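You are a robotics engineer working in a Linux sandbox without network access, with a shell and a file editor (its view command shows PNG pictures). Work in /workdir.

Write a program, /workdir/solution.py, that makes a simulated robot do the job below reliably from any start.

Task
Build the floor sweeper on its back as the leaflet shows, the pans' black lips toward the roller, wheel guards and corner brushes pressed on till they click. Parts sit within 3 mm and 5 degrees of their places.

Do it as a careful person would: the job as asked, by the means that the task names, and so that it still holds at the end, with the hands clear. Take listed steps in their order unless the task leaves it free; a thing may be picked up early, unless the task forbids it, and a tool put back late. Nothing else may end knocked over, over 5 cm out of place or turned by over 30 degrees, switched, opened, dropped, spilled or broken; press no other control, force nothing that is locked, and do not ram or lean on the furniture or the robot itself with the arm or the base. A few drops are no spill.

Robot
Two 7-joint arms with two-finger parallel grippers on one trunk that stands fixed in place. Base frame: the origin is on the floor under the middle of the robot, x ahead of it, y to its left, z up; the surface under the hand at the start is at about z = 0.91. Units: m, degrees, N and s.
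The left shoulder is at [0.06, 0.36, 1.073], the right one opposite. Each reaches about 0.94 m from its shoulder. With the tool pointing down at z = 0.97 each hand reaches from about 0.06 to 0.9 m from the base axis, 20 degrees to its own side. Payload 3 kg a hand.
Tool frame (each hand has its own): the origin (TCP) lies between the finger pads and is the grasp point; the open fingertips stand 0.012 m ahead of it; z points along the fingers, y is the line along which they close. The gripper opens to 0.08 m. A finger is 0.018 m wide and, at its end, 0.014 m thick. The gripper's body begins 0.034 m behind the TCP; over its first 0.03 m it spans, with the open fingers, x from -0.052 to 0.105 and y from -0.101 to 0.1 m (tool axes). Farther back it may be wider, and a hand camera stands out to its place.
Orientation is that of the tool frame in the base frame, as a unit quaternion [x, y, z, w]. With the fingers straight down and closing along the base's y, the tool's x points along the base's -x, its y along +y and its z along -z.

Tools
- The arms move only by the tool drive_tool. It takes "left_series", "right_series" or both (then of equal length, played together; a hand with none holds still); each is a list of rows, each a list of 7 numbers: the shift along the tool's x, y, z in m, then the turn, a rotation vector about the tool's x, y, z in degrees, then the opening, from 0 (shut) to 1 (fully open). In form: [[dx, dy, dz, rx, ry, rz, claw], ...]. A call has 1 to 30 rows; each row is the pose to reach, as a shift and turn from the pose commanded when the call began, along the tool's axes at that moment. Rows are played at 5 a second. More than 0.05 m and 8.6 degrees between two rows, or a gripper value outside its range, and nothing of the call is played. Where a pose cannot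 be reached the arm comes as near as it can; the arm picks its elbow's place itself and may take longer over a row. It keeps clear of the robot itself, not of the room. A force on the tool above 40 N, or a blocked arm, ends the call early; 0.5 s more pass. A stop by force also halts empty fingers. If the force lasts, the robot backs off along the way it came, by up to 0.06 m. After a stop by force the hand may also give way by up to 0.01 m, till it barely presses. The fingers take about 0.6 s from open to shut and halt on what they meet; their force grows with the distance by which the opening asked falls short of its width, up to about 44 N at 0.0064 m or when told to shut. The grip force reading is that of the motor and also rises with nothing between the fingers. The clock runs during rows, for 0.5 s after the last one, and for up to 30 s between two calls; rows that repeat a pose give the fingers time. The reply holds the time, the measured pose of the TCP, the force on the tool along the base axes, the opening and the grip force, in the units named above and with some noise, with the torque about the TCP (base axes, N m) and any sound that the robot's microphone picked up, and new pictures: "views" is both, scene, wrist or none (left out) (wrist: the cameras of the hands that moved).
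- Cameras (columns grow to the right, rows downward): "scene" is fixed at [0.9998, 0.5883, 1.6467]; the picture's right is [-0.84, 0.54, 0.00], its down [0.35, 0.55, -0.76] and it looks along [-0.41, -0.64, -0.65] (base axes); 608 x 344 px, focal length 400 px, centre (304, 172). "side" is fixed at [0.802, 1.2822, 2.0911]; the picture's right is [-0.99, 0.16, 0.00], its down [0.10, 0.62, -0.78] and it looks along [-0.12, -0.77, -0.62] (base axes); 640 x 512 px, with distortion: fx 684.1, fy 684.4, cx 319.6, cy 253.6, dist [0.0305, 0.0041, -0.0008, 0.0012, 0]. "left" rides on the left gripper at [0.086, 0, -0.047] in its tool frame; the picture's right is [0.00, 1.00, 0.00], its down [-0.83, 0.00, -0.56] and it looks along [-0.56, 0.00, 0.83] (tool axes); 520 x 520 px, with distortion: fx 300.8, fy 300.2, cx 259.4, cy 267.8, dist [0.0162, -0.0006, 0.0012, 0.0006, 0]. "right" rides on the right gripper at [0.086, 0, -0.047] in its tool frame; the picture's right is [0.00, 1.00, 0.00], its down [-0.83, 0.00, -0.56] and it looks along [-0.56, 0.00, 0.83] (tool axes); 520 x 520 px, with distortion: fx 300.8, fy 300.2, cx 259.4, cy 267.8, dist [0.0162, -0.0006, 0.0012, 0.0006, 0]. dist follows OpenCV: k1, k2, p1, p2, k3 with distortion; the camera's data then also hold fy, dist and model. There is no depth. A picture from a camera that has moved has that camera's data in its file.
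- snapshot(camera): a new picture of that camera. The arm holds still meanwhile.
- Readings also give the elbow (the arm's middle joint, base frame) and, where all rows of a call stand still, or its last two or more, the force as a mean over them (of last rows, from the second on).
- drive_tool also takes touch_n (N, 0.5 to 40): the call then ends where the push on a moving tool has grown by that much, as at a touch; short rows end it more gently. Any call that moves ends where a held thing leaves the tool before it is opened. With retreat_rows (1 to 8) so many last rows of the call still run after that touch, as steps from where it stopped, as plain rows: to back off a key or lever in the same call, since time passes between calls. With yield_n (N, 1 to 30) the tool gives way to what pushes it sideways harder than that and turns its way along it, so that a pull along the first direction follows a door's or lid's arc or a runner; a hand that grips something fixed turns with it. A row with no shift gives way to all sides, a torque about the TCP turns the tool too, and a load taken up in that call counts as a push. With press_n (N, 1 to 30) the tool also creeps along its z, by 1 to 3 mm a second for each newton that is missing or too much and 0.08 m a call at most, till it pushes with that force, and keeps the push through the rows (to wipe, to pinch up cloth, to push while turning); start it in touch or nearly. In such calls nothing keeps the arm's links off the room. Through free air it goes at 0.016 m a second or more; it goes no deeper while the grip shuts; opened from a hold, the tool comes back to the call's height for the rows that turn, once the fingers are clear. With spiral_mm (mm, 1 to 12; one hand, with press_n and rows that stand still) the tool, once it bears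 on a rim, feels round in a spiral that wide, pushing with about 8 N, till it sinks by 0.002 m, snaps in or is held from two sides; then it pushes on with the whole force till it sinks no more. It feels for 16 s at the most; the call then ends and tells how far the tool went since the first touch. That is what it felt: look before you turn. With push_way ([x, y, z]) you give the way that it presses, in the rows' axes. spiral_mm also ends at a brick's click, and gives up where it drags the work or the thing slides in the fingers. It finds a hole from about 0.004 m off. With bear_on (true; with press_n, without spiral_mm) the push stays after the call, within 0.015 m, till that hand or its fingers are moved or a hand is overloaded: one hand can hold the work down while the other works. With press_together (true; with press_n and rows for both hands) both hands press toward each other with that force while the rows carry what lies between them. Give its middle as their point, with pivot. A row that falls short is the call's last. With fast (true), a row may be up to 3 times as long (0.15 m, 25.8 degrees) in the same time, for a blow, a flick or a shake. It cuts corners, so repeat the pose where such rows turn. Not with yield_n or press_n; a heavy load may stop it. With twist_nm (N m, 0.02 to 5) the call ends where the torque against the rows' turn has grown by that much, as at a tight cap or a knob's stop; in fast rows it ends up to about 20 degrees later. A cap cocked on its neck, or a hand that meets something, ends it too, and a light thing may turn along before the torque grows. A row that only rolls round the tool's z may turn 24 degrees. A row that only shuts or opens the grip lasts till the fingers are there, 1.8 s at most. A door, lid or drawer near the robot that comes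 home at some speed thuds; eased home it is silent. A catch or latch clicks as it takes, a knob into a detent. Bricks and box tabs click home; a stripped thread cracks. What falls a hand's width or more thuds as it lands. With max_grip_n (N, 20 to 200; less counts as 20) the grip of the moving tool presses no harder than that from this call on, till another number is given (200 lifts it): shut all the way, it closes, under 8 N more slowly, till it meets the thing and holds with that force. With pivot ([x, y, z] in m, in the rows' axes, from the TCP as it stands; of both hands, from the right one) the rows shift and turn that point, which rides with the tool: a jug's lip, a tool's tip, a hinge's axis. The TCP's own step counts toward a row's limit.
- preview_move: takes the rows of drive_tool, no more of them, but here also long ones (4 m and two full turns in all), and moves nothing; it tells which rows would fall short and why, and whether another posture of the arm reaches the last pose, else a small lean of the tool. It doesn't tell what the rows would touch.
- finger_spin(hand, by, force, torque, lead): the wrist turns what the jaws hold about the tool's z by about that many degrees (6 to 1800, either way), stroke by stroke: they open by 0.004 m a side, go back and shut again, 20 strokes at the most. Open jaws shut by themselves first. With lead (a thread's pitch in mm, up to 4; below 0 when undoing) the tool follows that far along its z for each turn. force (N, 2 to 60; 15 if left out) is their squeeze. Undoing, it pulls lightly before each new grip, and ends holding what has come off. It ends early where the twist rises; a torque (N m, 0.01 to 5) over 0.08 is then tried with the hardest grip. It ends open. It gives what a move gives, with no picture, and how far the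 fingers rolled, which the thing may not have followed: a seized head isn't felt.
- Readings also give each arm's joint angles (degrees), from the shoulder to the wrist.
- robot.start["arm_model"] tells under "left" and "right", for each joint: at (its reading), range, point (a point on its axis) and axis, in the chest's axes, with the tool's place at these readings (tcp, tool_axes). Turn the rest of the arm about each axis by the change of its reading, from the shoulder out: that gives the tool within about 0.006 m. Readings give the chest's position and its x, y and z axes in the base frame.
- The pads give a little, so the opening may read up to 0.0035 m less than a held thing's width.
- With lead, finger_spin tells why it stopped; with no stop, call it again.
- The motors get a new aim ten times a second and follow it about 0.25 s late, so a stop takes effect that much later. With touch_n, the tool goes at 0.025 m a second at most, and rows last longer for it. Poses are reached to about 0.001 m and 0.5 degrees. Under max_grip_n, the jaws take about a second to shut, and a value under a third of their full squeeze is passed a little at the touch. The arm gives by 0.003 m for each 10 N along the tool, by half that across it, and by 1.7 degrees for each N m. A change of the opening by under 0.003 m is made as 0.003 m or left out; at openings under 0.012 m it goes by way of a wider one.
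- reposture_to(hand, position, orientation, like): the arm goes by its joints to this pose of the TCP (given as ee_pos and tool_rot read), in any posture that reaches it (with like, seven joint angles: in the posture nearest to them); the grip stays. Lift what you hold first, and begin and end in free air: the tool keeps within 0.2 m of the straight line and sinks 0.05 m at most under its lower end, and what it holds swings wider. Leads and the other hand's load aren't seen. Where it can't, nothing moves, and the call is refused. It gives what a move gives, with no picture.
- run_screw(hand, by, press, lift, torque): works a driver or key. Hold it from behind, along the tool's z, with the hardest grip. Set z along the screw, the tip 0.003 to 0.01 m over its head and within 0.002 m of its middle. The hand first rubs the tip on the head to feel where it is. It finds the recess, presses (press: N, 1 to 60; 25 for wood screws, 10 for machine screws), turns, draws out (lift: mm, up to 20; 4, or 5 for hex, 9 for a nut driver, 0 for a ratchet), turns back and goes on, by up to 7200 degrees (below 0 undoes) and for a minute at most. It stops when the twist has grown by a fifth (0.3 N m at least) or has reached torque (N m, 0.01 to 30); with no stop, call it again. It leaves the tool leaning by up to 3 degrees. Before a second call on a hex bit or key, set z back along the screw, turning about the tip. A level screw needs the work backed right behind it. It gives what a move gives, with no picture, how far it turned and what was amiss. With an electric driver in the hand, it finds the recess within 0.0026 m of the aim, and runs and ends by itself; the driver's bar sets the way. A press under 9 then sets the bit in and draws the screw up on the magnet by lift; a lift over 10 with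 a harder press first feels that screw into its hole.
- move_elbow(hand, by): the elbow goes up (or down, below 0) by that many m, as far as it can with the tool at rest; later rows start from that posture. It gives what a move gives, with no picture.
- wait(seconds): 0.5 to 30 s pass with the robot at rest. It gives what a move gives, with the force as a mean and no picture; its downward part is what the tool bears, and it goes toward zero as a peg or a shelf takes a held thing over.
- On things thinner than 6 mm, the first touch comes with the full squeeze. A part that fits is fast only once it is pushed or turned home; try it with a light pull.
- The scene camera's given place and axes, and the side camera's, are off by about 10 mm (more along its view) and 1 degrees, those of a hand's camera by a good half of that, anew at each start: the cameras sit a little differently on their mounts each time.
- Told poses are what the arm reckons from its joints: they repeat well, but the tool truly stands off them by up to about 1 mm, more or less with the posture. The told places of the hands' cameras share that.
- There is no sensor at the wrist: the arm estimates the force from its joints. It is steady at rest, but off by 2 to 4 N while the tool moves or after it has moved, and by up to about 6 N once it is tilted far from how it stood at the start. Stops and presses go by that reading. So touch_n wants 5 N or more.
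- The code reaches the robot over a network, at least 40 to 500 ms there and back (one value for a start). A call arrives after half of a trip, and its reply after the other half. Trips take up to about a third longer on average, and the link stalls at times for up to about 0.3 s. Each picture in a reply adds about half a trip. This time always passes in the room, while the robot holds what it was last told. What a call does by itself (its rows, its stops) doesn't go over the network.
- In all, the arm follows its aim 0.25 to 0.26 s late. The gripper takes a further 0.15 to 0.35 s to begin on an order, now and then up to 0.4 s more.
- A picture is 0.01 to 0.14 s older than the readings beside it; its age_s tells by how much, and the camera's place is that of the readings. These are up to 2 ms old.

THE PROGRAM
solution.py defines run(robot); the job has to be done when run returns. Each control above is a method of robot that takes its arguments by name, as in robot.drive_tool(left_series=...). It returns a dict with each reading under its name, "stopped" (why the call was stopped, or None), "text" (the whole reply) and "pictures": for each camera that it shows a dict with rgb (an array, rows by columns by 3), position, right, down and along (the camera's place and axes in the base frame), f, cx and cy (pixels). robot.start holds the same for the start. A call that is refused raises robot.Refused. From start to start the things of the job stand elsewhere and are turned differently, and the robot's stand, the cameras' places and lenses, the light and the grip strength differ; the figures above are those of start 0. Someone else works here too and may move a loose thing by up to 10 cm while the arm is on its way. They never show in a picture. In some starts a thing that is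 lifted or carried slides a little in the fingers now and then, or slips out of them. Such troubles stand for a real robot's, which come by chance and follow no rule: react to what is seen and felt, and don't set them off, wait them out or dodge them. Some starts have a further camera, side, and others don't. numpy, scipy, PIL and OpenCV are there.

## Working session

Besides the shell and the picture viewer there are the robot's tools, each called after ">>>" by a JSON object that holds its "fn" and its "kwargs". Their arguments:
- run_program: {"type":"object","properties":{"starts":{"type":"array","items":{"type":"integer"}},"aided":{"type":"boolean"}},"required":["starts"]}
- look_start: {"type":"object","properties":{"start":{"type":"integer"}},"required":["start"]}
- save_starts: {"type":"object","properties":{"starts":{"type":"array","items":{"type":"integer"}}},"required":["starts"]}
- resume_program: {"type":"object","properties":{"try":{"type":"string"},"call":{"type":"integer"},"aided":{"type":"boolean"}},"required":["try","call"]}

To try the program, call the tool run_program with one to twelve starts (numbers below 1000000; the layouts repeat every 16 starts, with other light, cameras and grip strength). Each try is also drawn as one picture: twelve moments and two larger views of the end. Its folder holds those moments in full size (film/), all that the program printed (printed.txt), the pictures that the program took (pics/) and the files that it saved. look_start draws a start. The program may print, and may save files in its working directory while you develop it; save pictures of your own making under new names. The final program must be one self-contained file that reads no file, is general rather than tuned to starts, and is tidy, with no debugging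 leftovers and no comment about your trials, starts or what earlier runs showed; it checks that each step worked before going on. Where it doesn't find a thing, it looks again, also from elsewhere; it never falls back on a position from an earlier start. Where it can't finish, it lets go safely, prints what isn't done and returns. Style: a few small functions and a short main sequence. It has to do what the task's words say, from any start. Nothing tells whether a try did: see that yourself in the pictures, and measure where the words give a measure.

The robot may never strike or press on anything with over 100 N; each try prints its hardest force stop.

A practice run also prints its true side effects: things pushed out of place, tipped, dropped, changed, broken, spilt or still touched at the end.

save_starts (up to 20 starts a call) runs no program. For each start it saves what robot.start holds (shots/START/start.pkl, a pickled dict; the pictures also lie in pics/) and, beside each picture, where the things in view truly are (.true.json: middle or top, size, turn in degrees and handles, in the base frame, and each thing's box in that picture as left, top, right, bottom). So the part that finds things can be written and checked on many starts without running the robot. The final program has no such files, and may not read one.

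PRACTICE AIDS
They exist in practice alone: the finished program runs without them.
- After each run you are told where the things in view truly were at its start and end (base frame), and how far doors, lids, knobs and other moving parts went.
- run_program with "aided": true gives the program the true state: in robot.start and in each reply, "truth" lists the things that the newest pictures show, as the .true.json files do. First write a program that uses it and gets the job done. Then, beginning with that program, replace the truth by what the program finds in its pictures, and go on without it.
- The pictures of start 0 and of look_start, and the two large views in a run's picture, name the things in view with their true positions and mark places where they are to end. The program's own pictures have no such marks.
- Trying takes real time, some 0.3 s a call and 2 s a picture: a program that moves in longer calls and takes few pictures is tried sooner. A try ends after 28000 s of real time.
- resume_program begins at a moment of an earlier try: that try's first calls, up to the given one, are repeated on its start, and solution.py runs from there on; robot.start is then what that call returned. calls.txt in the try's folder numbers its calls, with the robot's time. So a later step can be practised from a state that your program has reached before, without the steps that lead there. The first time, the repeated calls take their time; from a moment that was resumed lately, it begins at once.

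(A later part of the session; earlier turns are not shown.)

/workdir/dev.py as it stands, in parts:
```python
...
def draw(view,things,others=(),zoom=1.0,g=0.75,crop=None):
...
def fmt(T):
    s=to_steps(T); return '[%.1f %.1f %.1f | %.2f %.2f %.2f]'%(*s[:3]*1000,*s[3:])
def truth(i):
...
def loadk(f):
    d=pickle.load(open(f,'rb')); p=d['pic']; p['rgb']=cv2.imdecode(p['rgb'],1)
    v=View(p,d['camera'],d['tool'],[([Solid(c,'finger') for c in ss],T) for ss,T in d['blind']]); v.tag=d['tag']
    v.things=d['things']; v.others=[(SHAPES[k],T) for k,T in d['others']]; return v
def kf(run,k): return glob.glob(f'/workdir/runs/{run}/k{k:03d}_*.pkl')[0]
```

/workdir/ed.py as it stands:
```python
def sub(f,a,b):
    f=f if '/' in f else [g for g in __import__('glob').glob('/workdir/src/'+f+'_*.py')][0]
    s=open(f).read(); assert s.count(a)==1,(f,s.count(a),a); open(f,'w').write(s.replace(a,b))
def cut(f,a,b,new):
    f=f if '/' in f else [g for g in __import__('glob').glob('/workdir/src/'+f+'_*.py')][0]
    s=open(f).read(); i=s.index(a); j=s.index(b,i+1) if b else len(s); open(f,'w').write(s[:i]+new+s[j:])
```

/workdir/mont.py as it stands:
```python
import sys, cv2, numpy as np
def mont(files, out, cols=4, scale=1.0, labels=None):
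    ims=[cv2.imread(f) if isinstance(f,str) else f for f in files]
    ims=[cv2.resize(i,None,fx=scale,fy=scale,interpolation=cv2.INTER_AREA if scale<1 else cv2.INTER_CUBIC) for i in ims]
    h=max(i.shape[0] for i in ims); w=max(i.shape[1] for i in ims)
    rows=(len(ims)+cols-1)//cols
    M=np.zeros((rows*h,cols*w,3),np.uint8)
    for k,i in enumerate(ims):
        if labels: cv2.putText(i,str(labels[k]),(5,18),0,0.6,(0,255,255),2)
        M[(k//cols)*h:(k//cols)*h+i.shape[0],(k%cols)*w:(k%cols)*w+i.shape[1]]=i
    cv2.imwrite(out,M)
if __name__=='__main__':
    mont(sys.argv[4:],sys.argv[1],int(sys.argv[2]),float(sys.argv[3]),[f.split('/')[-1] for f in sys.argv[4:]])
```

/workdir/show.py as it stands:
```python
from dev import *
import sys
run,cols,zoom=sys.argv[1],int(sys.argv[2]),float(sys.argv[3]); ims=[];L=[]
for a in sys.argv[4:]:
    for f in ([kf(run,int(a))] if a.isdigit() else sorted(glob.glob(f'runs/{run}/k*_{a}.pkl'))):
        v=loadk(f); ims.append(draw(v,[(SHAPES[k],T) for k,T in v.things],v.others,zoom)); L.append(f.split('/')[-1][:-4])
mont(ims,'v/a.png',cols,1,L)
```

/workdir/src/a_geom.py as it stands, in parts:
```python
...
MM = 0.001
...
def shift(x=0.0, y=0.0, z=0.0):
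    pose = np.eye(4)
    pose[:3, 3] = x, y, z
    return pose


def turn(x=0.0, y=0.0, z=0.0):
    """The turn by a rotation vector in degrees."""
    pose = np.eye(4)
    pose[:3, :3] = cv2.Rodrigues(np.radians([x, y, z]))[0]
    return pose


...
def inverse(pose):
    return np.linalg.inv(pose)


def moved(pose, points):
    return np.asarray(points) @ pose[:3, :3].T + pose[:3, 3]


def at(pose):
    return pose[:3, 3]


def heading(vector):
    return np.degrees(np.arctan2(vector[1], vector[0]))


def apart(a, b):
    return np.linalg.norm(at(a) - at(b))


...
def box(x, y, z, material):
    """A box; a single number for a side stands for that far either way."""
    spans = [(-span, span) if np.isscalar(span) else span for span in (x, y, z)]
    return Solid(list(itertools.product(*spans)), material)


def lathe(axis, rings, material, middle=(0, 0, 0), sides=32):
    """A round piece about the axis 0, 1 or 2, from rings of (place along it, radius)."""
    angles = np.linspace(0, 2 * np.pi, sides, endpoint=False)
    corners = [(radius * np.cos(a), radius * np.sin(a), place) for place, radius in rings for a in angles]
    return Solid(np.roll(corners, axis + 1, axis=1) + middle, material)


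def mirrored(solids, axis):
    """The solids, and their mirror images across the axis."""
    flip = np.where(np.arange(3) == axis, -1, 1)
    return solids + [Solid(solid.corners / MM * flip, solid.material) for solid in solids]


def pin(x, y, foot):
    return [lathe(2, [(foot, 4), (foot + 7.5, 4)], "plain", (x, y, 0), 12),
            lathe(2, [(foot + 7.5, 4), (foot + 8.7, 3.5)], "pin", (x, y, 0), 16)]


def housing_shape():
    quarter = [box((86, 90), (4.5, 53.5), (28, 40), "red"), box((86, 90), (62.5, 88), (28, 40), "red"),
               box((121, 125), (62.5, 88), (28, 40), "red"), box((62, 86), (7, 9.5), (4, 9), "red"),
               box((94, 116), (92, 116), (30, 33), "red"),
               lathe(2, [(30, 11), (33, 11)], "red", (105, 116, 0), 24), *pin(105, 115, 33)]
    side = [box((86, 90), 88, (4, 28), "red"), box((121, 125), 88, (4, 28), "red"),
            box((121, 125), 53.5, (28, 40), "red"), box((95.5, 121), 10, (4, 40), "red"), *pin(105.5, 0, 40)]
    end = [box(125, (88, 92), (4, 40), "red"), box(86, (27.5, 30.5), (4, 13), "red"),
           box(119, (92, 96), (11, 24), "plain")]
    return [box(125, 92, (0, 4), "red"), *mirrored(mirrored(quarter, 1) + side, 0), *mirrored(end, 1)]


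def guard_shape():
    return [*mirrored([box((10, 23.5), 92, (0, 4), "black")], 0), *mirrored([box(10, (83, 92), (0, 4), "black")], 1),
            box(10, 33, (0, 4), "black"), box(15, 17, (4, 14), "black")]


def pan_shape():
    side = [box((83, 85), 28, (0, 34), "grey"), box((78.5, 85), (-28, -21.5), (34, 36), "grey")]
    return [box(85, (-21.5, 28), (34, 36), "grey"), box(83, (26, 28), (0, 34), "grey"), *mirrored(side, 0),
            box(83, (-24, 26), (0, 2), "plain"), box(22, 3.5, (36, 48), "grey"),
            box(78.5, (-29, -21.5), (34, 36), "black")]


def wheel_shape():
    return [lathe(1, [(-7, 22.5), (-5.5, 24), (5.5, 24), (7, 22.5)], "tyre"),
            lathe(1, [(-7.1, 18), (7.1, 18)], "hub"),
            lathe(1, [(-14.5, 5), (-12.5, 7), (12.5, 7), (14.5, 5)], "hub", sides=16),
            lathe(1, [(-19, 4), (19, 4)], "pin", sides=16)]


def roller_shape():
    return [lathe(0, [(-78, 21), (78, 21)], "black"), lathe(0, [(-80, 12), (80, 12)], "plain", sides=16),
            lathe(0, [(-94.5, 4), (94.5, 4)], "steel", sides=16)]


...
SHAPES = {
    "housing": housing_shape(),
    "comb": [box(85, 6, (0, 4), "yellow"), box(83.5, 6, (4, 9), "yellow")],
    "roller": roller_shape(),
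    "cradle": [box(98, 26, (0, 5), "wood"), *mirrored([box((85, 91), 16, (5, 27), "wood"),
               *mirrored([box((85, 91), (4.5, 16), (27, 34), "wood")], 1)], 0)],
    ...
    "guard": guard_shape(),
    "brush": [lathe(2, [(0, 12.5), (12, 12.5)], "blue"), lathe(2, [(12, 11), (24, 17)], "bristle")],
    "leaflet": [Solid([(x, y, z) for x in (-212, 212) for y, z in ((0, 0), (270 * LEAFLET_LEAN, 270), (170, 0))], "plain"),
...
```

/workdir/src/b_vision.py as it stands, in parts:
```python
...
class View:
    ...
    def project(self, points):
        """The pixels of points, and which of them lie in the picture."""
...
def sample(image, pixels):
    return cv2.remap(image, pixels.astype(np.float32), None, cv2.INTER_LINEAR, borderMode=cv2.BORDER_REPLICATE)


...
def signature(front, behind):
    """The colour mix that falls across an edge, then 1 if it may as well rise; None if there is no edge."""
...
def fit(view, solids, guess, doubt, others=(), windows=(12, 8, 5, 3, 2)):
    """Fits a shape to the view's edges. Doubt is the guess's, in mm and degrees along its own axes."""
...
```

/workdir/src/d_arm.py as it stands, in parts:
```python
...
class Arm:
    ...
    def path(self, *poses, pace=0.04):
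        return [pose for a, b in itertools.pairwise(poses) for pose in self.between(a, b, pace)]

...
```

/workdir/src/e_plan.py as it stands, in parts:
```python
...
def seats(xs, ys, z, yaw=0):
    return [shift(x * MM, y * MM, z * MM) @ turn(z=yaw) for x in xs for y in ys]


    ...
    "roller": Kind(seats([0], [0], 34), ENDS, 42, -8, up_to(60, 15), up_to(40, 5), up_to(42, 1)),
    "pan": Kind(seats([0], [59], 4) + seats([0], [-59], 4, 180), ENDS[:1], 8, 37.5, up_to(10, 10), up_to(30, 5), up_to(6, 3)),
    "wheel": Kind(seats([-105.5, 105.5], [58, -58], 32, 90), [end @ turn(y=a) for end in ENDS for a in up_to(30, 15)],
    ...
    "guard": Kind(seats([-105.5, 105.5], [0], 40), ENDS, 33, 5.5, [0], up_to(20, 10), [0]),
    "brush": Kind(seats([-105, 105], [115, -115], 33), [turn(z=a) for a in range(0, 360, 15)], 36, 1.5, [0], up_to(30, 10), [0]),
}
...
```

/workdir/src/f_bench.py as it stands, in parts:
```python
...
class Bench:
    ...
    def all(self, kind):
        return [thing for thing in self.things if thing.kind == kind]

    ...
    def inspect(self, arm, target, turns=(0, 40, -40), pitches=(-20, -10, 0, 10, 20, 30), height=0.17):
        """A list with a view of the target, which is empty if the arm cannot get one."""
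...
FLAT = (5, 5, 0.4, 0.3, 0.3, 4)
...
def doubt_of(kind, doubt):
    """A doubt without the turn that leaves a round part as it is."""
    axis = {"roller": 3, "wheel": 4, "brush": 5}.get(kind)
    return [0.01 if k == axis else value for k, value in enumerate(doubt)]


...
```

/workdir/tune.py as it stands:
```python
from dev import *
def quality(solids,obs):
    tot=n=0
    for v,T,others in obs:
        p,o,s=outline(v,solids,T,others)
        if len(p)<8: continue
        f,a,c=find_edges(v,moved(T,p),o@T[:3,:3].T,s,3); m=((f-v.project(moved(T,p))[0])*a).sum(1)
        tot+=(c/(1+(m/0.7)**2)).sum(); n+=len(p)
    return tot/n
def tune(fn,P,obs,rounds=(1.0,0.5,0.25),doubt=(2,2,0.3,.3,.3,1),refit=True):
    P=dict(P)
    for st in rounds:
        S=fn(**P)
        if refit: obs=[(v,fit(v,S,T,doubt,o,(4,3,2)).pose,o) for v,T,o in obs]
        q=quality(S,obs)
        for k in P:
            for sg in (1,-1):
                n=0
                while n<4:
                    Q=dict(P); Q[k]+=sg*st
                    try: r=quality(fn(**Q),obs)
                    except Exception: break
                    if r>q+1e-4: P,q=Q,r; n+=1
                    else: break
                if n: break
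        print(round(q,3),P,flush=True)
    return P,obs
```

```bash
cd /workdir && cat runs/012_start4/log.txt
```

```text
arrive [-0.4 0.1 -0.1 | -0.11 0.00 -0.11]
 down 3 0.002 [-0.9 0.0 0.0 | 0.00 0.00 0.11]
 down 3 0.002 [-0.6 -0.2 -0.3 | 0.00 0.00 0.11]
 down 1 0.006 [-0.1 -0.4 -0.5 | 0.00 0.00 0.11]
 down 1 0.006 [-0.1 -0.2 -0.3 | 0.00 0.00 0.11]
 down 2 0.004 [-0.1 -0.3 -0.1 | 0.00 0.11 0.11]
 down 6 0.001 [-0.6 -0.3 -0.4 | 0.00 0.00 0.11]
 detour (0, 0, -0.004) [-0.5 -0.3 -0.2 | 0.00 0.00 0.11]
 detour (0, 0, -0.004) [-0.3 -0.4 -0.5 | 0.00 0.00 0.11]
 detour (0.004, 0, 0) [0.1 -0.4 0.4 | 0.00 0.00 0.11]
 detour (-0.004, 0, 0) [-0.2 -0.4 -0.6 | 0.00 0.00 0.11]
 detour (0, 0.004, 0) [-0.2 0.1 -0.5 | 0.00 0.00 0.11]
 detour (0, -0.004, 0) [-0.1 -0.4 -0.5 | 0.00 0.00 0.11]
arrive [-0.4 -0.1 0.2 | -0.34 -0.11 0.00]
 down 3 0.002 [0.4 -0.1 -0.2 | -0.23 -0.23 -0.23]
 down 3 0.002 [0.0 0.1 0.4 | -0.23 -0.11 -0.23]
 down 1 0.006 [-0.1 -0.3 0.2 | -0.23 -0.23 -0.23]
 down 1 0.006 [-0.1 -0.2 -0.2 | -0.23 -0.23 -0.23]
 down 2 0.004 [0.0 -0.2 0.0 | -0.23 -0.11 -0.23]
 down 6 0.001 [-0.4 0.1 -0.1 | -0.23 -0.23 -0.23]
 detour (0, 0, -0.004) [-0.2 0.0 0.2 | -0.23 -0.23 -0.23]
 detour (0, 0, -0.004) [-0.2 0.0 0.1 | -0.23 -0.23 -0.23]
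 detour (0.004, 0, 0) [-0.3 0.1 -0.3 | -0.23 -0.23 -0.23]
 detour (-0.004, 0, 0) [-0.2 0.0 0.0 | -0.23 -0.23 -0.23]
 detour (0, 0.004, 0) [-0.1 0.0 0.0 | -0.23 -0.23 -0.23]
 detour (0, -0.004, 0) [-0.2 0.2 -0.1 | -0.23 -0.23 -0.23]
arrive [-0.2 0.1 0.3 | 0.09 0.20 -0.21]
 down 3 0.002 [0.2 -0.5 -0.5 | 0.11 0.21 -0.06]
 down 3 0.002 [0.3 -0.1 -0.4 | 0.04 0.30 -0.05]
 down 1 0.006 [-0.2 -0.4 -0.4 | 0.11 0.21 -0.06]
 down 1 0.006 [-0.3 -0.5 -0.7 | 0.11 0.21 -0.06]
 down 2 0.004 [0.4 -0.6 -0.1 | 0.11 0.21 -0.06]
 down 6 0.001 [0.5 -0.4 -0.1 | 0.11 0.21 -0.06]
 detour (0, 0, -0.004) [0.7 -0.4 0.0 | 0.11 0.21 -0.06]
 detour (0, 0, -0.004) [0.7 -0.4 0.1 | 0.11 0.21 -0.06]
 detour (0.004, 0, 0) [0.3 -0.2 0.1 | 0.04 0.30 -0.05]
 detour (-0.004, 0, 0) [-0.5 -0.6 -0.2 | 0.11 0.21 -0.06]
 detour (0, 0.004, 0) [-0.2 -0.6 -0.3 | 0.11 0.21 -0.06]
 detour (0, -0.004, 0) [0.1 -1.0 0.2 | 0.11 0.21 -0.06]
arrive [-0.3 -0.6 -0.6 | -0.28 -0.06 -0.16]
 down 3 0.002 [-0.1 -0.4 -0.8 | -0.13 -0.08 -0.19]
 down 3 0.002 [0.3 -0.5 0.1 | -0.13 -0.08 -0.19]
 down 1 0.006 [-0.3 -0.4 0.1 | -0.13 -0.08 -0.19]
 down 1 0.006 [-0.2 -0.4 -0.4 | -0.15 -0.09 -0.34]
 down 2 0.004 [0.5 -0.4 -0.5 | -0.15 -0.09 -0.34]
 down 6 0.001 [0.2 -0.4 -0.6 | -0.13 -0.08 -0.19]
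 detour (0, 0, -0.004) [0.3 -0.4 -0.7 | -0.13 -0.08 -0.19]
 detour (0, 0, -0.004) [0.1 -0.3 -0.1 | -0.13 -0.08 -0.19]
 detour (0.004, 0, 0) [-0.1 -0.2 -0.8 | -0.13 -0.08 -0.19]
 detour (-0.004, 0, 0) [-0.1 -0.3 -0.5 | -0.13 -0.08 -0.19]
 detour (0, 0.004, 0) [-0.1 -0.6 -0.5 | -0.13 -0.08 -0.19]
 detour (0, -0.004, 0) [0.2 -0.6 -0.2 | -0.13 -0.08 -0.19]
```

```bash
cd /workdir && cat > tu1.py <<'EOF'
from tune import *
def hs(ew=12,ey=116,ez0=28,ez1=32.5,px=105,py=115,c0=40,c1=41.7,r0=4,r1=3.3,gx=105.5,g0=47.5,g1=48.7,bx=95.5,by=10,bz=40,buy=96,bux=119,bz0=11,bz1=24,X=125,Y=92,Z=40,ix0=86,ix1=90,ox=121,iy=88,s0=53.5,s1=62.5,rs=4.5):
    def pin(x,y,f,a,b): return [lathe(2,[(f,r0),(a,r0)],"plain",(x,y,0),12),lathe(2,[(a,r0),(b,r1)],"pin",(x,y,0),16)]
    quarter = [box((ix0, ix1), (rs, s0), (28, Z), "red"), box((ix0, ix1), (s1, iy), (28, Z), "red"),
               box((ox, X), (s1, iy), (28, Z), "red"), box((62, 86), (7, 9.5), (4, 9), "red"),
               box((105-ew, 105+ew), (Y, ey), (ez0, ez1), "red"),
               lathe(2, [(ez0, ew), (ez1, ew)], "red", (105, ey, 0), 24), *pin(px, py, ez1,c0,c1)]
    side = [box((ix0, ix1), iy, (4, 28), "red"), box((ox, X), iy, (4, 28), "red"),
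            box((ox, X), s0, (28, Z), "red"), box((bx, ox), by, (4, bz), "red"), *pin(gx, 0, 40,g0,g1)]
    end = [box(X, (iy, Y), (4, Z), "red"), box(86, (27.5, 30.5), (4, 13), "red"),
           box(bux, (Y, buy), (bz0, bz1), "plain")]
    return [box(X, Y, (0, 4), "red"), *mirrored(mirrored(quarter, 1) + side, 0), *mirrored(end, 1)]
if __name__=='__main__':
    obs=[]
    for k in (23,24,30,36,41,47,48,53,59,60,65,66,77,78,83,89,95,101):
        v=loadk(kf('010_start4',k)); obs.append((v,v.things[0][1],[o for o in v.others if np.linalg.norm(at(o[1])-at(v.things[0][1]))<0.17]))
    import inspect
    P={k:p.default for k,p in inspect.signature(hs).parameters.items() if k in 'ew ey ez0 ez1 py c0 c1 r1 gx g0 g1 bx by X Y Z ix0 ix1 ox iy s0 s1'.split()}
    tune(hs,P,obs,(0.5,0.5,0.25),(1,1,.3,.2,.2,.5))
EOF
time timeout 570 python3 tu1.py
```

```text
0.611 {'ew': 12, 'ey': 114.5, 'ez0': 28.5, 'ez1': 32.5, 'py': 115, 'c0': 40.5, 'c1': 41.2, 'r1': 3.3, 'gx': 105.5, 'g0': 47.5, 'g1': 49.2, 'bx': 96.5, 'by': 10, 'X': 125, 'Y': 92, 'Z': 40, 'ix0': 86, 'ix1': 89.5, 'ox': 121, 'iy': 88, 's0': 53.5, 's1': 63.0}
0.622 {'ew': 12, 'ey': 114.5, 'ez0': 28.5, 'ez1': 32.5, 'py': 115, 'c0': 40.5, 'c1': 41.2, 'r1': 3.3, 'gx': 105.5, 'g0': 47.5, 'g1': 49.2, 'bx': 96.5, 'by': 10, 'X': 125, 'Y': 92, 'Z': 40, 'ix0': 86, 'ix1': 89.5, 'ox': 121, 'iy': 88, 's0': 53.0, 's1': 63.0}
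0.632 {'ew': 12, 'ey': 114.5, 'ez0': 28.5, 'ez1': 32.25, 'py': 115, 'c0': 40.5, 'c1': 41.2, 'r1': 3.3, 'gx': 105.5, 'g0': 47.5, 'g1': 49.45, 'bx': 96.25, 'by': 10, 'X': 125, 'Y': 92, 'Z': 40, 'ix0': 86, 'ix1': 89.5, 'ox': 121, 'iy': 88.25, 's0': 53.25, 's1': 63.0}
real	1m17.967s
user	1m17.860s
sys	0m0.229s
```

```bash
cd /workdir && cat > /tmp/z.py <<'EOF'
import sys; sys.path.insert(0,'/workdir')
from tu1 import *
S=hs(ey=115,ez0=28,ez1=32,c0=40,c1=41.5,bx=96,g1=49.5)
ims=[]
for k,p in ((47,(-105,-115,38)),(83,(105,115,38)),(89,(-105,115,38)),(95,(-105,-115,38)),(53,(-105.5,0,45)),(59,(105.5,0,45)),(30,(105.5,0,45)),(101,(105,-115,38))):
    v=loadk(kf('010_start4',k)); T=fit(v,S,v.things[0][1],(1,1,.3,.2,.2,.5),v.others,(4,3,2)).pose
    best=None
    for sx in (1,-1):
        px,ins=v.project(moved(T,np.array([[p[0]*sx,p[1],p[2]]])*MM))
        if ins[0] and (best is None or px[0,1]<best[1]) and (sx==1 or k==30): best=px[0]
    im=draw(v,[(S,T)],v.others,6); x,y=np.clip((best*6).astype(int),195,3120-195); ims.append(im[y-195:y+195,x-195:x+195].copy())
mont(ims,'v/a.png',4,1)
EOF
python3 /tmp/z.py
```

```text
(no output)
```

View /workdir/v/a.png

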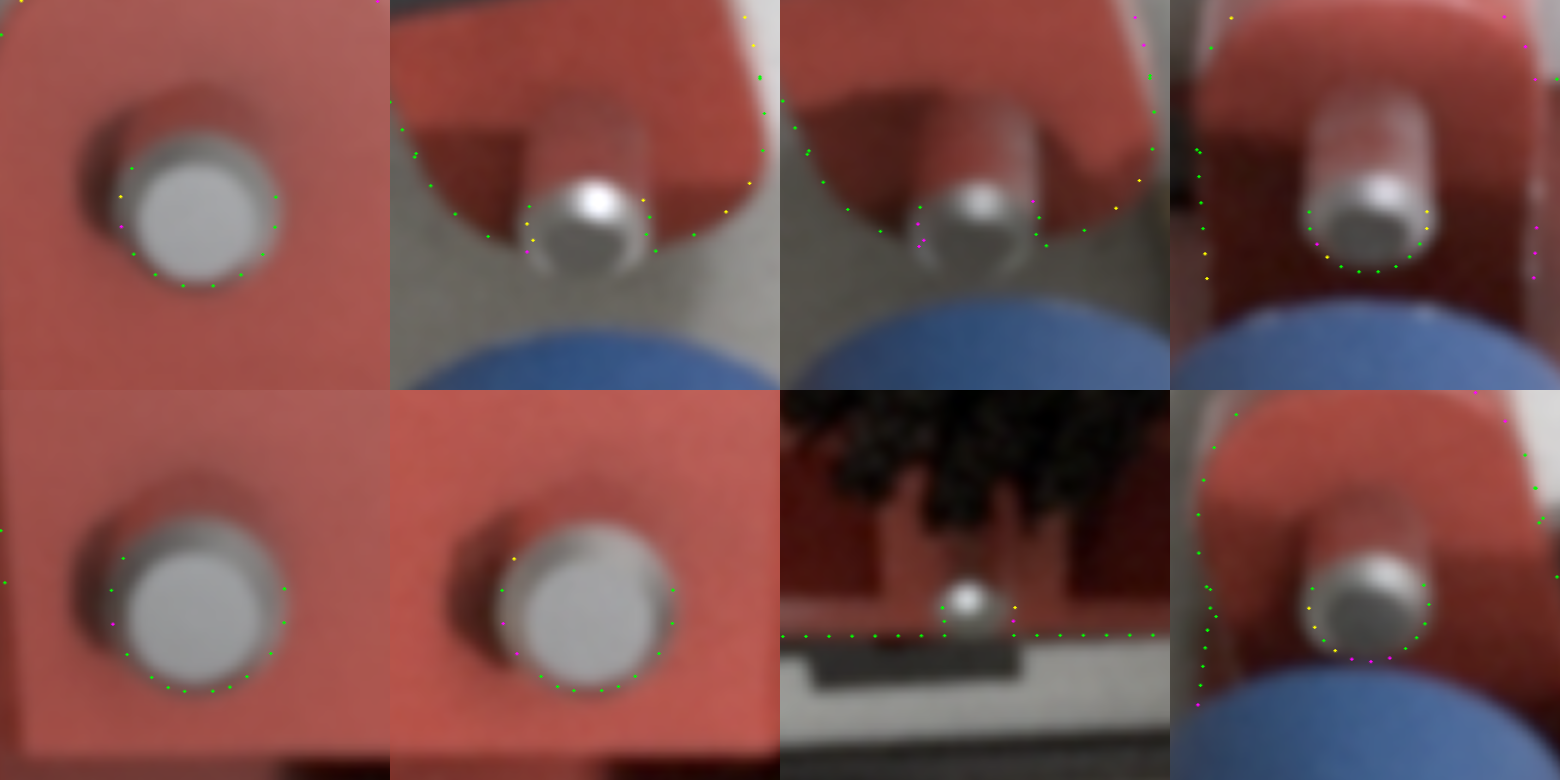

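```bash
cd /workdir && sed -i 's/lathe(2,\[(f,r0),(a,r0)\],"plain"/lathe(2,[(f,r0-.1),(a,r0-.1)],"red"/; s/ey=116,ez0=28,ez1=32.5/ey=115,ez0=28,ez1=32/; s/c0=40,c1=41.7,r0=4,r1=3.3/c0=40,c1=41.5,r0=4.25,r1=3/; s/g0=47.5,g1=48.7,bx=95.5/g0=48,g1=49.5,bx=96/; s/ew ey ez0 ez1 py c0 c1 r1 gx g0 g1 bx by X Y Z ix0 ix1 ox iy s0 s1/px py c0 c1 r0 gx g0 g1 ew ey ez0/; s/(0.5,0.5,0.25)/(0.5,0.25,0.12)/' tu1.py && (timeout 500 python3 tu1.py &) ; python3 show.py 010_start4 3 1 32 33 37 68 21 25; wait; sleep 45
```

```text
0.597 {'ew': 12, 'ey': 115, 'ez0': 29.0, 'px': 105, 'py': 115, 'c0': 40, 'c1': 41.5, 'r0': 4.25, 'gx': 105.5, 'g0': 48, 'g1': 49.5}
0.611 {'ew': 12, 'ey': 115, 'ez0': 29.25, 'px': 105, 'py': 115, 'c0': 40, 'c1': 41.5, 'r0': 4.0, 'gx': 105.5, 'g0': 47.75, 'g1': 49.5}
0.627 {'ew': 12, 'ey': 115, 'ez0': 29.25, 'px': 105, 'py': 115, 'c0': 40.35999999999999, 'c1': 41.5, 'r0': 4.0, 'gx': 105.5, 'g0': 47.87, 'g1': 49.5}
```

View /workdir/v/a.png

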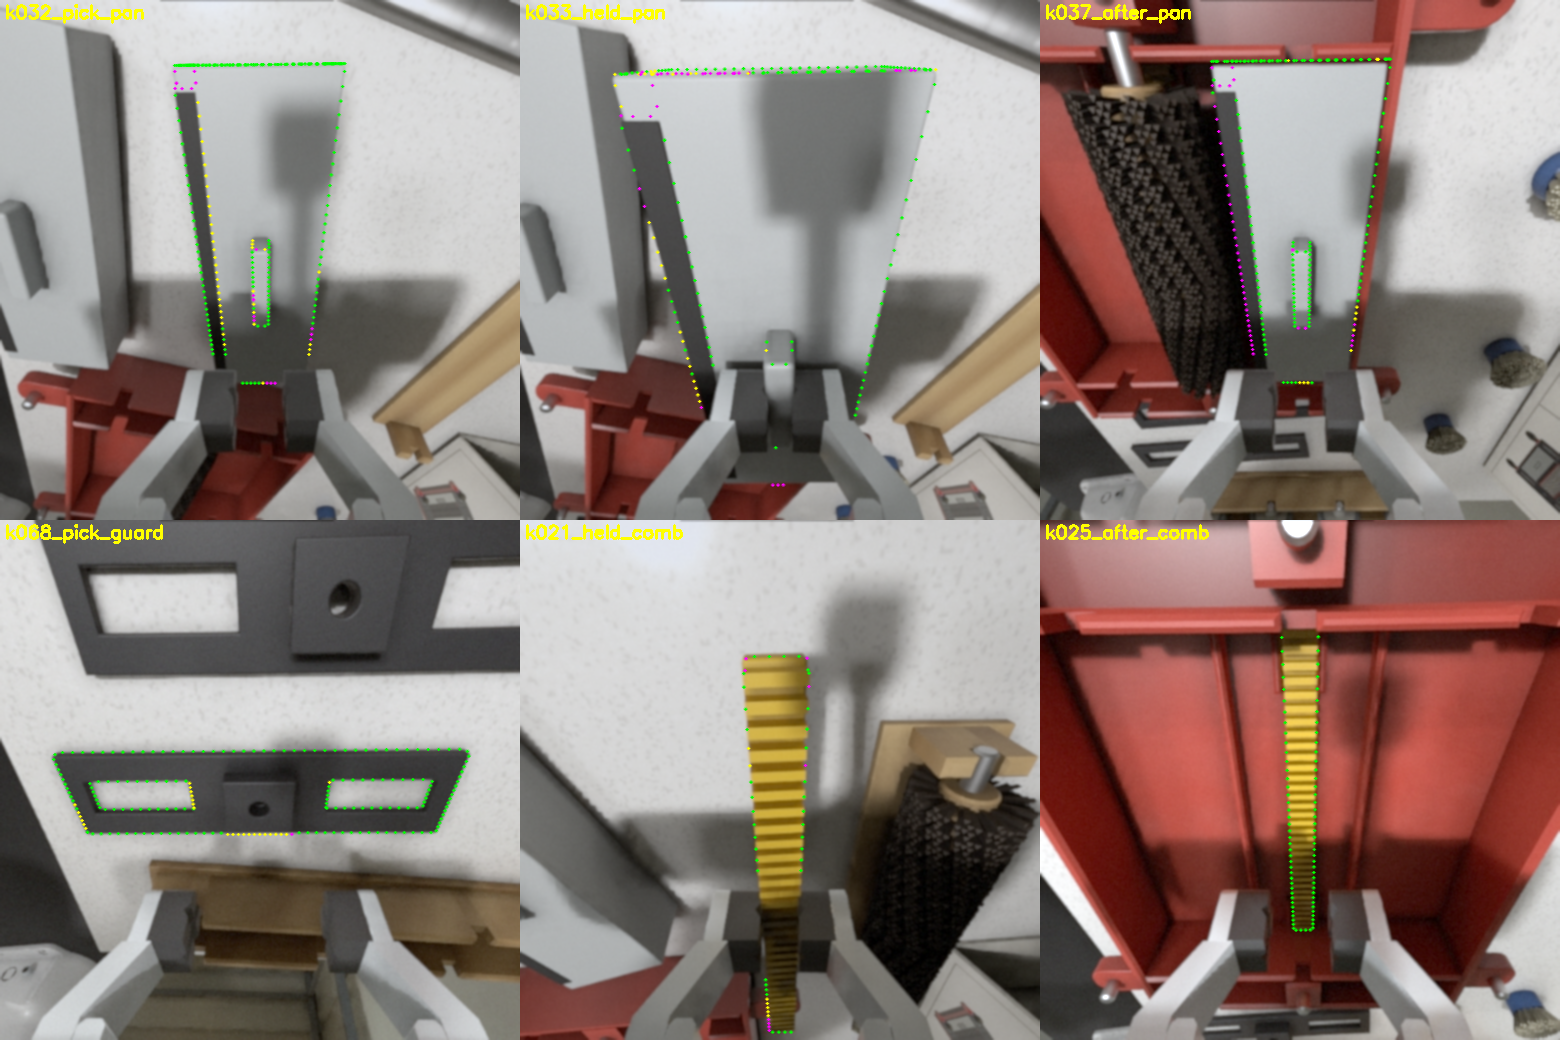

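```bash
cd /workdir && cat > tu2.py <<'EOF'
from tune import *
import sys,inspect
def pan(X=85,Y=28,Z=36,lx=78,l0=-28.5,l1=-21,lz=36.4,hx=22,hy=4,hz=48):
    side = [box((X-2, X), Y, (0, Z-2), "grey")]
    return [box(X, Y, (Z-2, Z), "grey"), box(X-2, (Y-2, Y), (0, Z-2), "grey"), *mirrored(side, 0),
            box(X-2, (-24, Y-2), (0, 2), "plain"), box(hx, hy, (Z, hz), "grey"), box(lx, (l0, l1), (Z-2, lz), "black")]
def roller(L=76,R=21,cl=78,cr=11,al=95,ar=4):
    return [lathe(0, [(-L, R), (L, R)], "black"), lathe(0, [(-cl, cr), (cl, cr)], "wood", sides=24), lathe(0, [(-al, ar), (al, ar)], "steel", sides=16)]
def brush(r=13,h=12,b0=11,b1=18,H=24):
    return [lathe(2, [(0, r), (h, r)], "blue"), lathe(2, [(h, b0), (H, b1)], "bristle")]
def guard(X=23.5,Y=92,t=4,wx=10,w0=33,w1=83,bx=15,by=16.5,bz=14):
    return [*mirrored([box((wx, X), Y, (0, t), "black")], 0), *mirrored([box(wx, (w1, Y), (0, t), "black")], 1), box(wx, w0, (0, t), "black"), box(bx, by, (t, bz), "black")]
def wheel(R=24,w=7,c=1.5,hr=7,hl=14.5,hc=2,al=19,ar=4):
    return [lathe(1, [(-w, R-c), (-w+c, R), (w-c, R), (w, R-c)], "tyre"), lathe(1, [(-w-.1, 18), (w+.1, 18)], "hub"),
            lathe(1, [(-hl, hr-hc), (-hl+hc, hr), (hl-hc, hr), (hl, hr-hc)], "hub", sides=16), lathe(1, [(-al, ar), (al, ar)], "pin", sides=16)]
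def survey_obs(kind,n=3):
    obs=[]
    for run,s in (('010_start4',4),('008_start12',12),('009_start1',1)):
        vs=[loadk(f) for f in sorted(glob.glob(f'runs/{run}/k*_survey.pkl'))]
        for T in truth(s)[kind]:
            oth=[(SHAPES['cradle'],T)] if kind=='roller' else []
            if kind=='roller': T=T@shift(z=.03)
            c=[(apart(v.camera,T),i) for i,v in enumerate(vs) if v.project(moved(T,np.vstack([q.corners for q in SHAPES[kind]])))[1].all()]
            for d,i in sorted(c)[:n]:
                F=fit(vs[i],SHAPES[kind],T,doubt_of(kind,(3,3,.3,.2,.2,2)),oth)
                if F.score>.45 and F.seen>30: obs.append((vs[i],F.pose,oth))
    return obs
if __name__=='__main__':
  for kind in sys.argv[1:]:
    fn=globals()[kind]; obs=survey_obs(kind,3 if kind=='roller' else 1) if kind!='wheel' else []
    for f in sorted(glob.glob(f'runs/010_start4/k*_pick_{kind}.pkl')): v=loadk(f); obs.append((v,v.things[0][1],v.others))
    for f in sorted(glob.glob(f'runs/010_start4/k*_held_{kind}.pkl'))[::2]: v=loadk(f); obs.append((v,v.things[0][1],v.others))
    print(kind,len(obs)); tune(fn,{k:p.default for k,p in inspect.signature(fn).parameters.items()},obs,(0.5,0.5,0.5,0.25),doubt_of(kind,(2,2,.3,.2,.2,1)))
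EOF
export OMP_NUM_THREADS=1; (timeout 570 python3 tu2.py pan guard wheel > /tmp/a1 2>&1 &); timeout 560 python3 tu2.py roller brush; sleep 15; cat /tmp/a1
```

```text
roller 9
0.609 {'L': 76, 'R': 21, 'cl': 78.5, 'cr': 10.0, 'al': 95, 'ar': 4}
0.615 {'L': 76, 'R': 21, 'cl': 78.5, 'cr': 10.0, 'al': 95, 'ar': 4}
0.618 {'L': 76, 'R': 21, 'cl': 78.5, 'cr': 10.0, 'al': 95, 'ar': 4}
0.627 {'L': 76, 'R': 21.25, 'cl': 78.75, 'cr': 10.0, 'al': 94.75, 'ar': 4}
brush 19
0.394 {'r': 13, 'h': 12, 'b0': 11, 'b1': 18, 'H': 23.5}
0.409 {'r': 13, 'h': 12, 'b0': 11, 'b1': 18, 'H': 23.5}
0.412 {'r': 13, 'h': 11.5, 'b0': 11, 'b1': 18, 'H': 23.5}
0.424 {'r': 13, 'h': 11.25, 'b0': 11, 'b1': 17.75, 'H': 23.5}
pan 10
0.637 {'X': 85, 'Y': 28.5, 'Z': 36, 'lx': 77.5, 'l0': -28.5, 'l1': -21, 'lz': 36.4, 'hx': 21.0, 'hy': 3.5, 'hz': 48.5}
0.703 {'X': 85, 'Y': 28.5, 'Z': 36, 'lx': 77.5, 'l0': -28.5, 'l1': -21.5, 'lz': 36.4, 'hx': 21.0, 'hy': 3.5, 'hz': 48.5}
0.712 {'X': 85, 'Y': 28.5, 'Z': 36, 'lx': 77.5, 'l0': -28.5, 'l1': -21.5, 'lz': 36.4, 'hx': 21.0, 'hy': 3.5, 'hz': 47.5}
0.719 {'X': 85, 'Y': 28.5, 'Z': 36, 'lx': 77.5, 'l0': -28.5, 'l1': -21.5, 'lz': 36.15, 'hx': 21.0, 'hy': 3.25, 'hz': 46.5}
guard 10
0.715 {'X': 23.5, 'Y': 92, 't': 4, 'wx': 10, 'w0': 33.5, 'w1': 83, 'bx': 14.0, 'by': 17.0, 'bz': 14}
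0.719 {'X': 23.5, 'Y': 92, 't': 4, 'wx': 10, 'w0': 33.5, 'w1': 83, 'bx': 14.0, 'by': 17.0, 'bz': 14}
0.72 {'X': 23.5, 'Y': 92, 't': 4, 'wx': 10, 'w0': 33.5, 'w1': 83, 'bx': 14.0, 'by': 17.0, 'bz': 14}
0.742 {'X': 23.5, 'Y': 92, 't': 4, 'wx': 9.75, 'w0': 33.5, 'w1': 82.75, 'bx': 14.0, 'by': 17.0, 'bz': 14}
wheel 8
0.675 {'R': 24, 'w': 7, 'c': 1.5, 'hr': 7, 'hl': 15.0, 'hc': 2.5, 'al': 19, 'ar': 3.5}
0.686 {'R': 24, 'w': 7, 'c': 1.5, 'hr': 7, 'hl': 15.0, 'hc': 2.5, 'al': 19, 'ar': 3.5}
0.688 {'R': 24, 'w': 7, 'c': 1.5, 'hr': 7, 'hl': 15.0, 'hc': 2.5, 'al': 19, 'ar': 3.5}
0.688 {'R': 24, 'w': 7, 'c': 1.5, 'hr': 7, 'hl': 15.0, 'hc': 2.5, 'al': 19, 'ar': 3.5}
```

```bash
cd /workdir && python3 - <<'EOF'
from dev import *
seen={}
for f in glob.glob('shots/[0-3]/pics/000_*.true.json'):
    for t in json.load(open(f))['things']: seen[t['name']]=t.get('size')
print(seen)
from tu1 import hs
S=hs(ez0=29,c0=40.3,r0=4,g0=48)
v=loadk(kf('010_start4',24)); T=fit(v,S,v.things[0][1],(1,1,.3,.2,.2,.5),v.others,(4,3,2)).pose
for name,x,z,ys in (('rib top',50,13,np.arange(22,36,.5)),('rib at floor',50,4,np.arange(22,36,.5)),('comb rib',75,9,np.arange(4,13,.5)),('comb rib floor',75,4,np.arange(4,13,.5))):
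  for sg in (1,-1):
    P=np.stack(np.meshgrid(np.arange(-4,4,.5)+x,ys*sg,[z]),-1)[:,:,0]*MM
    for fx in (1,-1):
        px,ins=v.project(moved(T,P*[fx,1,1]))
        if px[...,1].mean()<250: print(name,sg,' '.join('%g:%d'%(y,100*q) for y,q in zip(ys,sample(v.image,px)[...,0].mean(1))))
EOF
```

```text
{'red sweeper housing': [0.25, 0.254, 0.049], 'yellow comb': [0.17, 0.012, 0.009], 'brush roller': [0.189, 0.042, 0.042], 'grey dust pan': [0.17, 0.057, 0.048], 'sweeper wheel': [0.038, 0.048, 0.048], 'black wheel guard': [0.047, 0.184, 0.014], 'corner brush': [0.036, 0.036, 0.024], 'wheel rack': [0.052, 0.29, 0.036], 'sweeper leaflet': [0.42, 0.193, 0.265]}
rib top 1 22:38 22.5:38 23:36 23.5:36 24:36 24.5:37 25:39 25.5:41 26:44 26.5:48 27:50 27.5:49 28:45 28.5:40 29:32 29.5:24 30:20 30.5:22 31:26 31.5:30 32:34 32.5:36 33:38 33.5:39 34:41 34.5:43 35:44 35.5:46
rib top -1 22:62 22.5:52 23:38 23.5:28 24:27 24.5:31 25:36 25.5:41 26:49 26.5:60 27:68 27.5:76 28:86 28.5:89 29:87 29.5:83 30:80 30.5:79 31:79 31.5:80 32:82 32.5:83 33:84 33.5:85 34:87 34.5:88 35:89 35.5:90
rib at floor 1 22:40 22.5:39 23:38 23.5:37 24:36 24.5:35 25:34 25.5:34 26:35 26.5:37 27:38 27.5:40 28:43 28.5:46 29:48 29.5:47 30:45 30.5:41 31:35 31.5:28 32:22 32.5:19 33:20 33.5:24 34:28 34.5:32 35:34 35.5:36
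rib at floor -1 22:74 22.5:71 23:68 23.5:63 24:56 24.5:46 25:34 25.5:27 26:27 26.5:31 27:36 27.5:40 28:47 28.5:56 29:64 29.5:71 30:80 30.5:87 31:88 31.5:85 32:81 32.5:79 33:78 33.5:78 34:79 34.5:80 35:81 35.5:82
comb rib 1 4:91 4.5:91 5:91 5.5:88 6:78 6.5:57 7:44 7.5:47 8:54 8.5:53 9:49 9.5:47 10:47 10.5:47 11:48 11.5:49 12:49 12.5:50
comb rib -1 4:78 4.5:79 5:79 5.5:71 6:51 6.5:37 7:36 7.5:40 8:47 8.5:51 9:51 9.5:51 10:51 10.5:51 11:52 11.5:52 12:53 12.5:54
comb rib floor 1 4:83 4.5:84 5:84 5.5:83 6:77 6.5:64 7:47 7.5:42 8:48 8.5:51 9:49 9.5:45 10:43 10.5:42 11:43 11.5:43 12:44 12.5:44
comb rib floor -1 4:69 4.5:70 5:70 5.5:67 6:54 6.5:38 7:32 7.5:33 8:37 8.5:43 9:45 9.5:45 10:45 10.5:45 11:45 11.5:45 12:46 12.5:46
```

```bash
cd /workdir && cat > /tmp/e2.py <<'EOF'
from ed import *
cut('a','def pin(','def housing_shape','''def pin(x, y, foot):
    """A polished pin, whose side mirrors the red round it."""
    return [lathe(2, [(foot, 3.9), (foot + 8, 3.9)], "red", (x, y, 0), 12),
            lathe(2, [(foot + 8, 4), (foot + 9.4, 3)], "pin", (x, y, 0), 16)]


''')
sub('a','''box((62, 86), (7, 9.5), (4, 9), "red"),
               box((94, 116), (92, 116), (30, 33), "red"),
               lathe(2, [(30, 11), (33, 11)], "red", (105, 116, 0), 24), *pin(105, 115, 33)]''','''box((62, 86), (7, 9), (4, 9), "red"),
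               box((93, 117), (92, 115), (29, 32), "red"),
               lathe(2, [(29, 12), (32, 12)], "red", (105, 115, 0), 24), *pin(105, 115, 32)]''')
sub('a','box((95.5, 121), 10,','box((96, 121), 10,')
sub('a','box(86, (27.5, 30.5), (4, 13)','box(86, (26, 29), (4, 13)')
sub('a','box(10, 33, (0, 4), "black"), box(15, 17, (4, 14), "black")','box(10, 33.3, (0, 4), "black"), box(14, 16.5, (4, 14), "black")')
cut('a','def pan_shape','def wheel_shape','''def pan_shape():
    return [box(85, 28.5, (34, 36), "grey"), *mirrored([box((83, 85), 28.5, (0, 34), "grey")], 0),
            box(83, (26.5, 28.5), (0, 34), "grey"), box(83, (-24, 26.5), (0, 2), "plain"),
            box(21, 3.5, (36, 47.5), "grey"), box(77.5, (-28.6, -21.5), (33.9, 36.2), "black")]


''')
sub('a','[(-14.5, 5), (-12.5, 7), (12.5, 7), (14.5, 5)]','[(-15, 4.5), (-12.5, 7), (12.5, 7), (15, 4.5)]')
sub('a','[(-19, 4), (19, 4)]','[(-19, 3.5), (19, 3.5)]')
sub('a','''lathe(0, [(-78, 21), (78, 21)], "black"), lathe(0, [(-80, 12), (80, 12)], "plain", sides=16)''','''lathe(0, [(-76, 21), (76, 21)], "black"), lathe(0, [(-78.5, 10), (78.5, 10)], "wood", sides=24)''')
sub('a','''[lathe(2, [(0, 12.5), (12, 12.5)], "blue"), lathe(2, [(12, 11), (24, 17)], "bristle")]''','''[lathe(2, [(0, 13), (11.5, 13)], "blue"), lathe(2, [(11.5, 11), (23.5, 17.8)], "bristle")]''')
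sub('e','seats([0], [59], 4) + seats([0], [-59], 4, 180)','seats([0], [58.5], 4) + seats([0], [-58.5], 4, 180)')
sub('e','[115, -115], 33)','[115, -115], 32)')
EOF
python3 /tmp/e2.py; cat > /tmp/t.py <<'EOF'
import sys; sys.path.insert(0,'/workdir')
from dev import *
ims=[]
for k in (80,86,92,98,81,87,93,99):
    v=loadk(kf('010_start4',k)); T=v.things[0][1]
    F=fit(v,SHAPES['brush'],T,doubt_of('brush',FLAT if 'pick' in v.tag else (3,.5,1,.5,1,.5)),v.others)
    print(k,round(F.score,2),fmt(inverse(v.tool)@F.pose@turn(z=-heading(F.pose[:3,0])+heading(-v.tool[:3,0]))))
    ims.append(draw(v,[(SHAPES['brush'],F.pose)],v.others,2.5,crop=390))
mont(ims,'v/a.png',4,1)
EOF
python3 /tmp/t.py
```

```text
80 0.47 [0.9 2.0 70.7 | -0.00 -179.54 0.07]
86 0.55 [1.5 0.3 68.0 | 0.00 179.85 0.19]
92 0.54 [0.8 0.6 70.2 | -0.00 -179.93 0.27]
98 0.43 [-3.6 -0.7 69.4 | 0.01 169.90 0.12]
81 0.73 [-2.3 0.7 13.4 | 0.01 178.21 0.11]
87 0.61 [-3.1 0.7 14.6 | -0.00 178.69 0.05]
93 0.68 [-3.1 0.6 14.2 | -0.02 177.85 0.06]
99 0.76 [-4.6 0.8 14.1 | -0.07 166.90 0.19]
```

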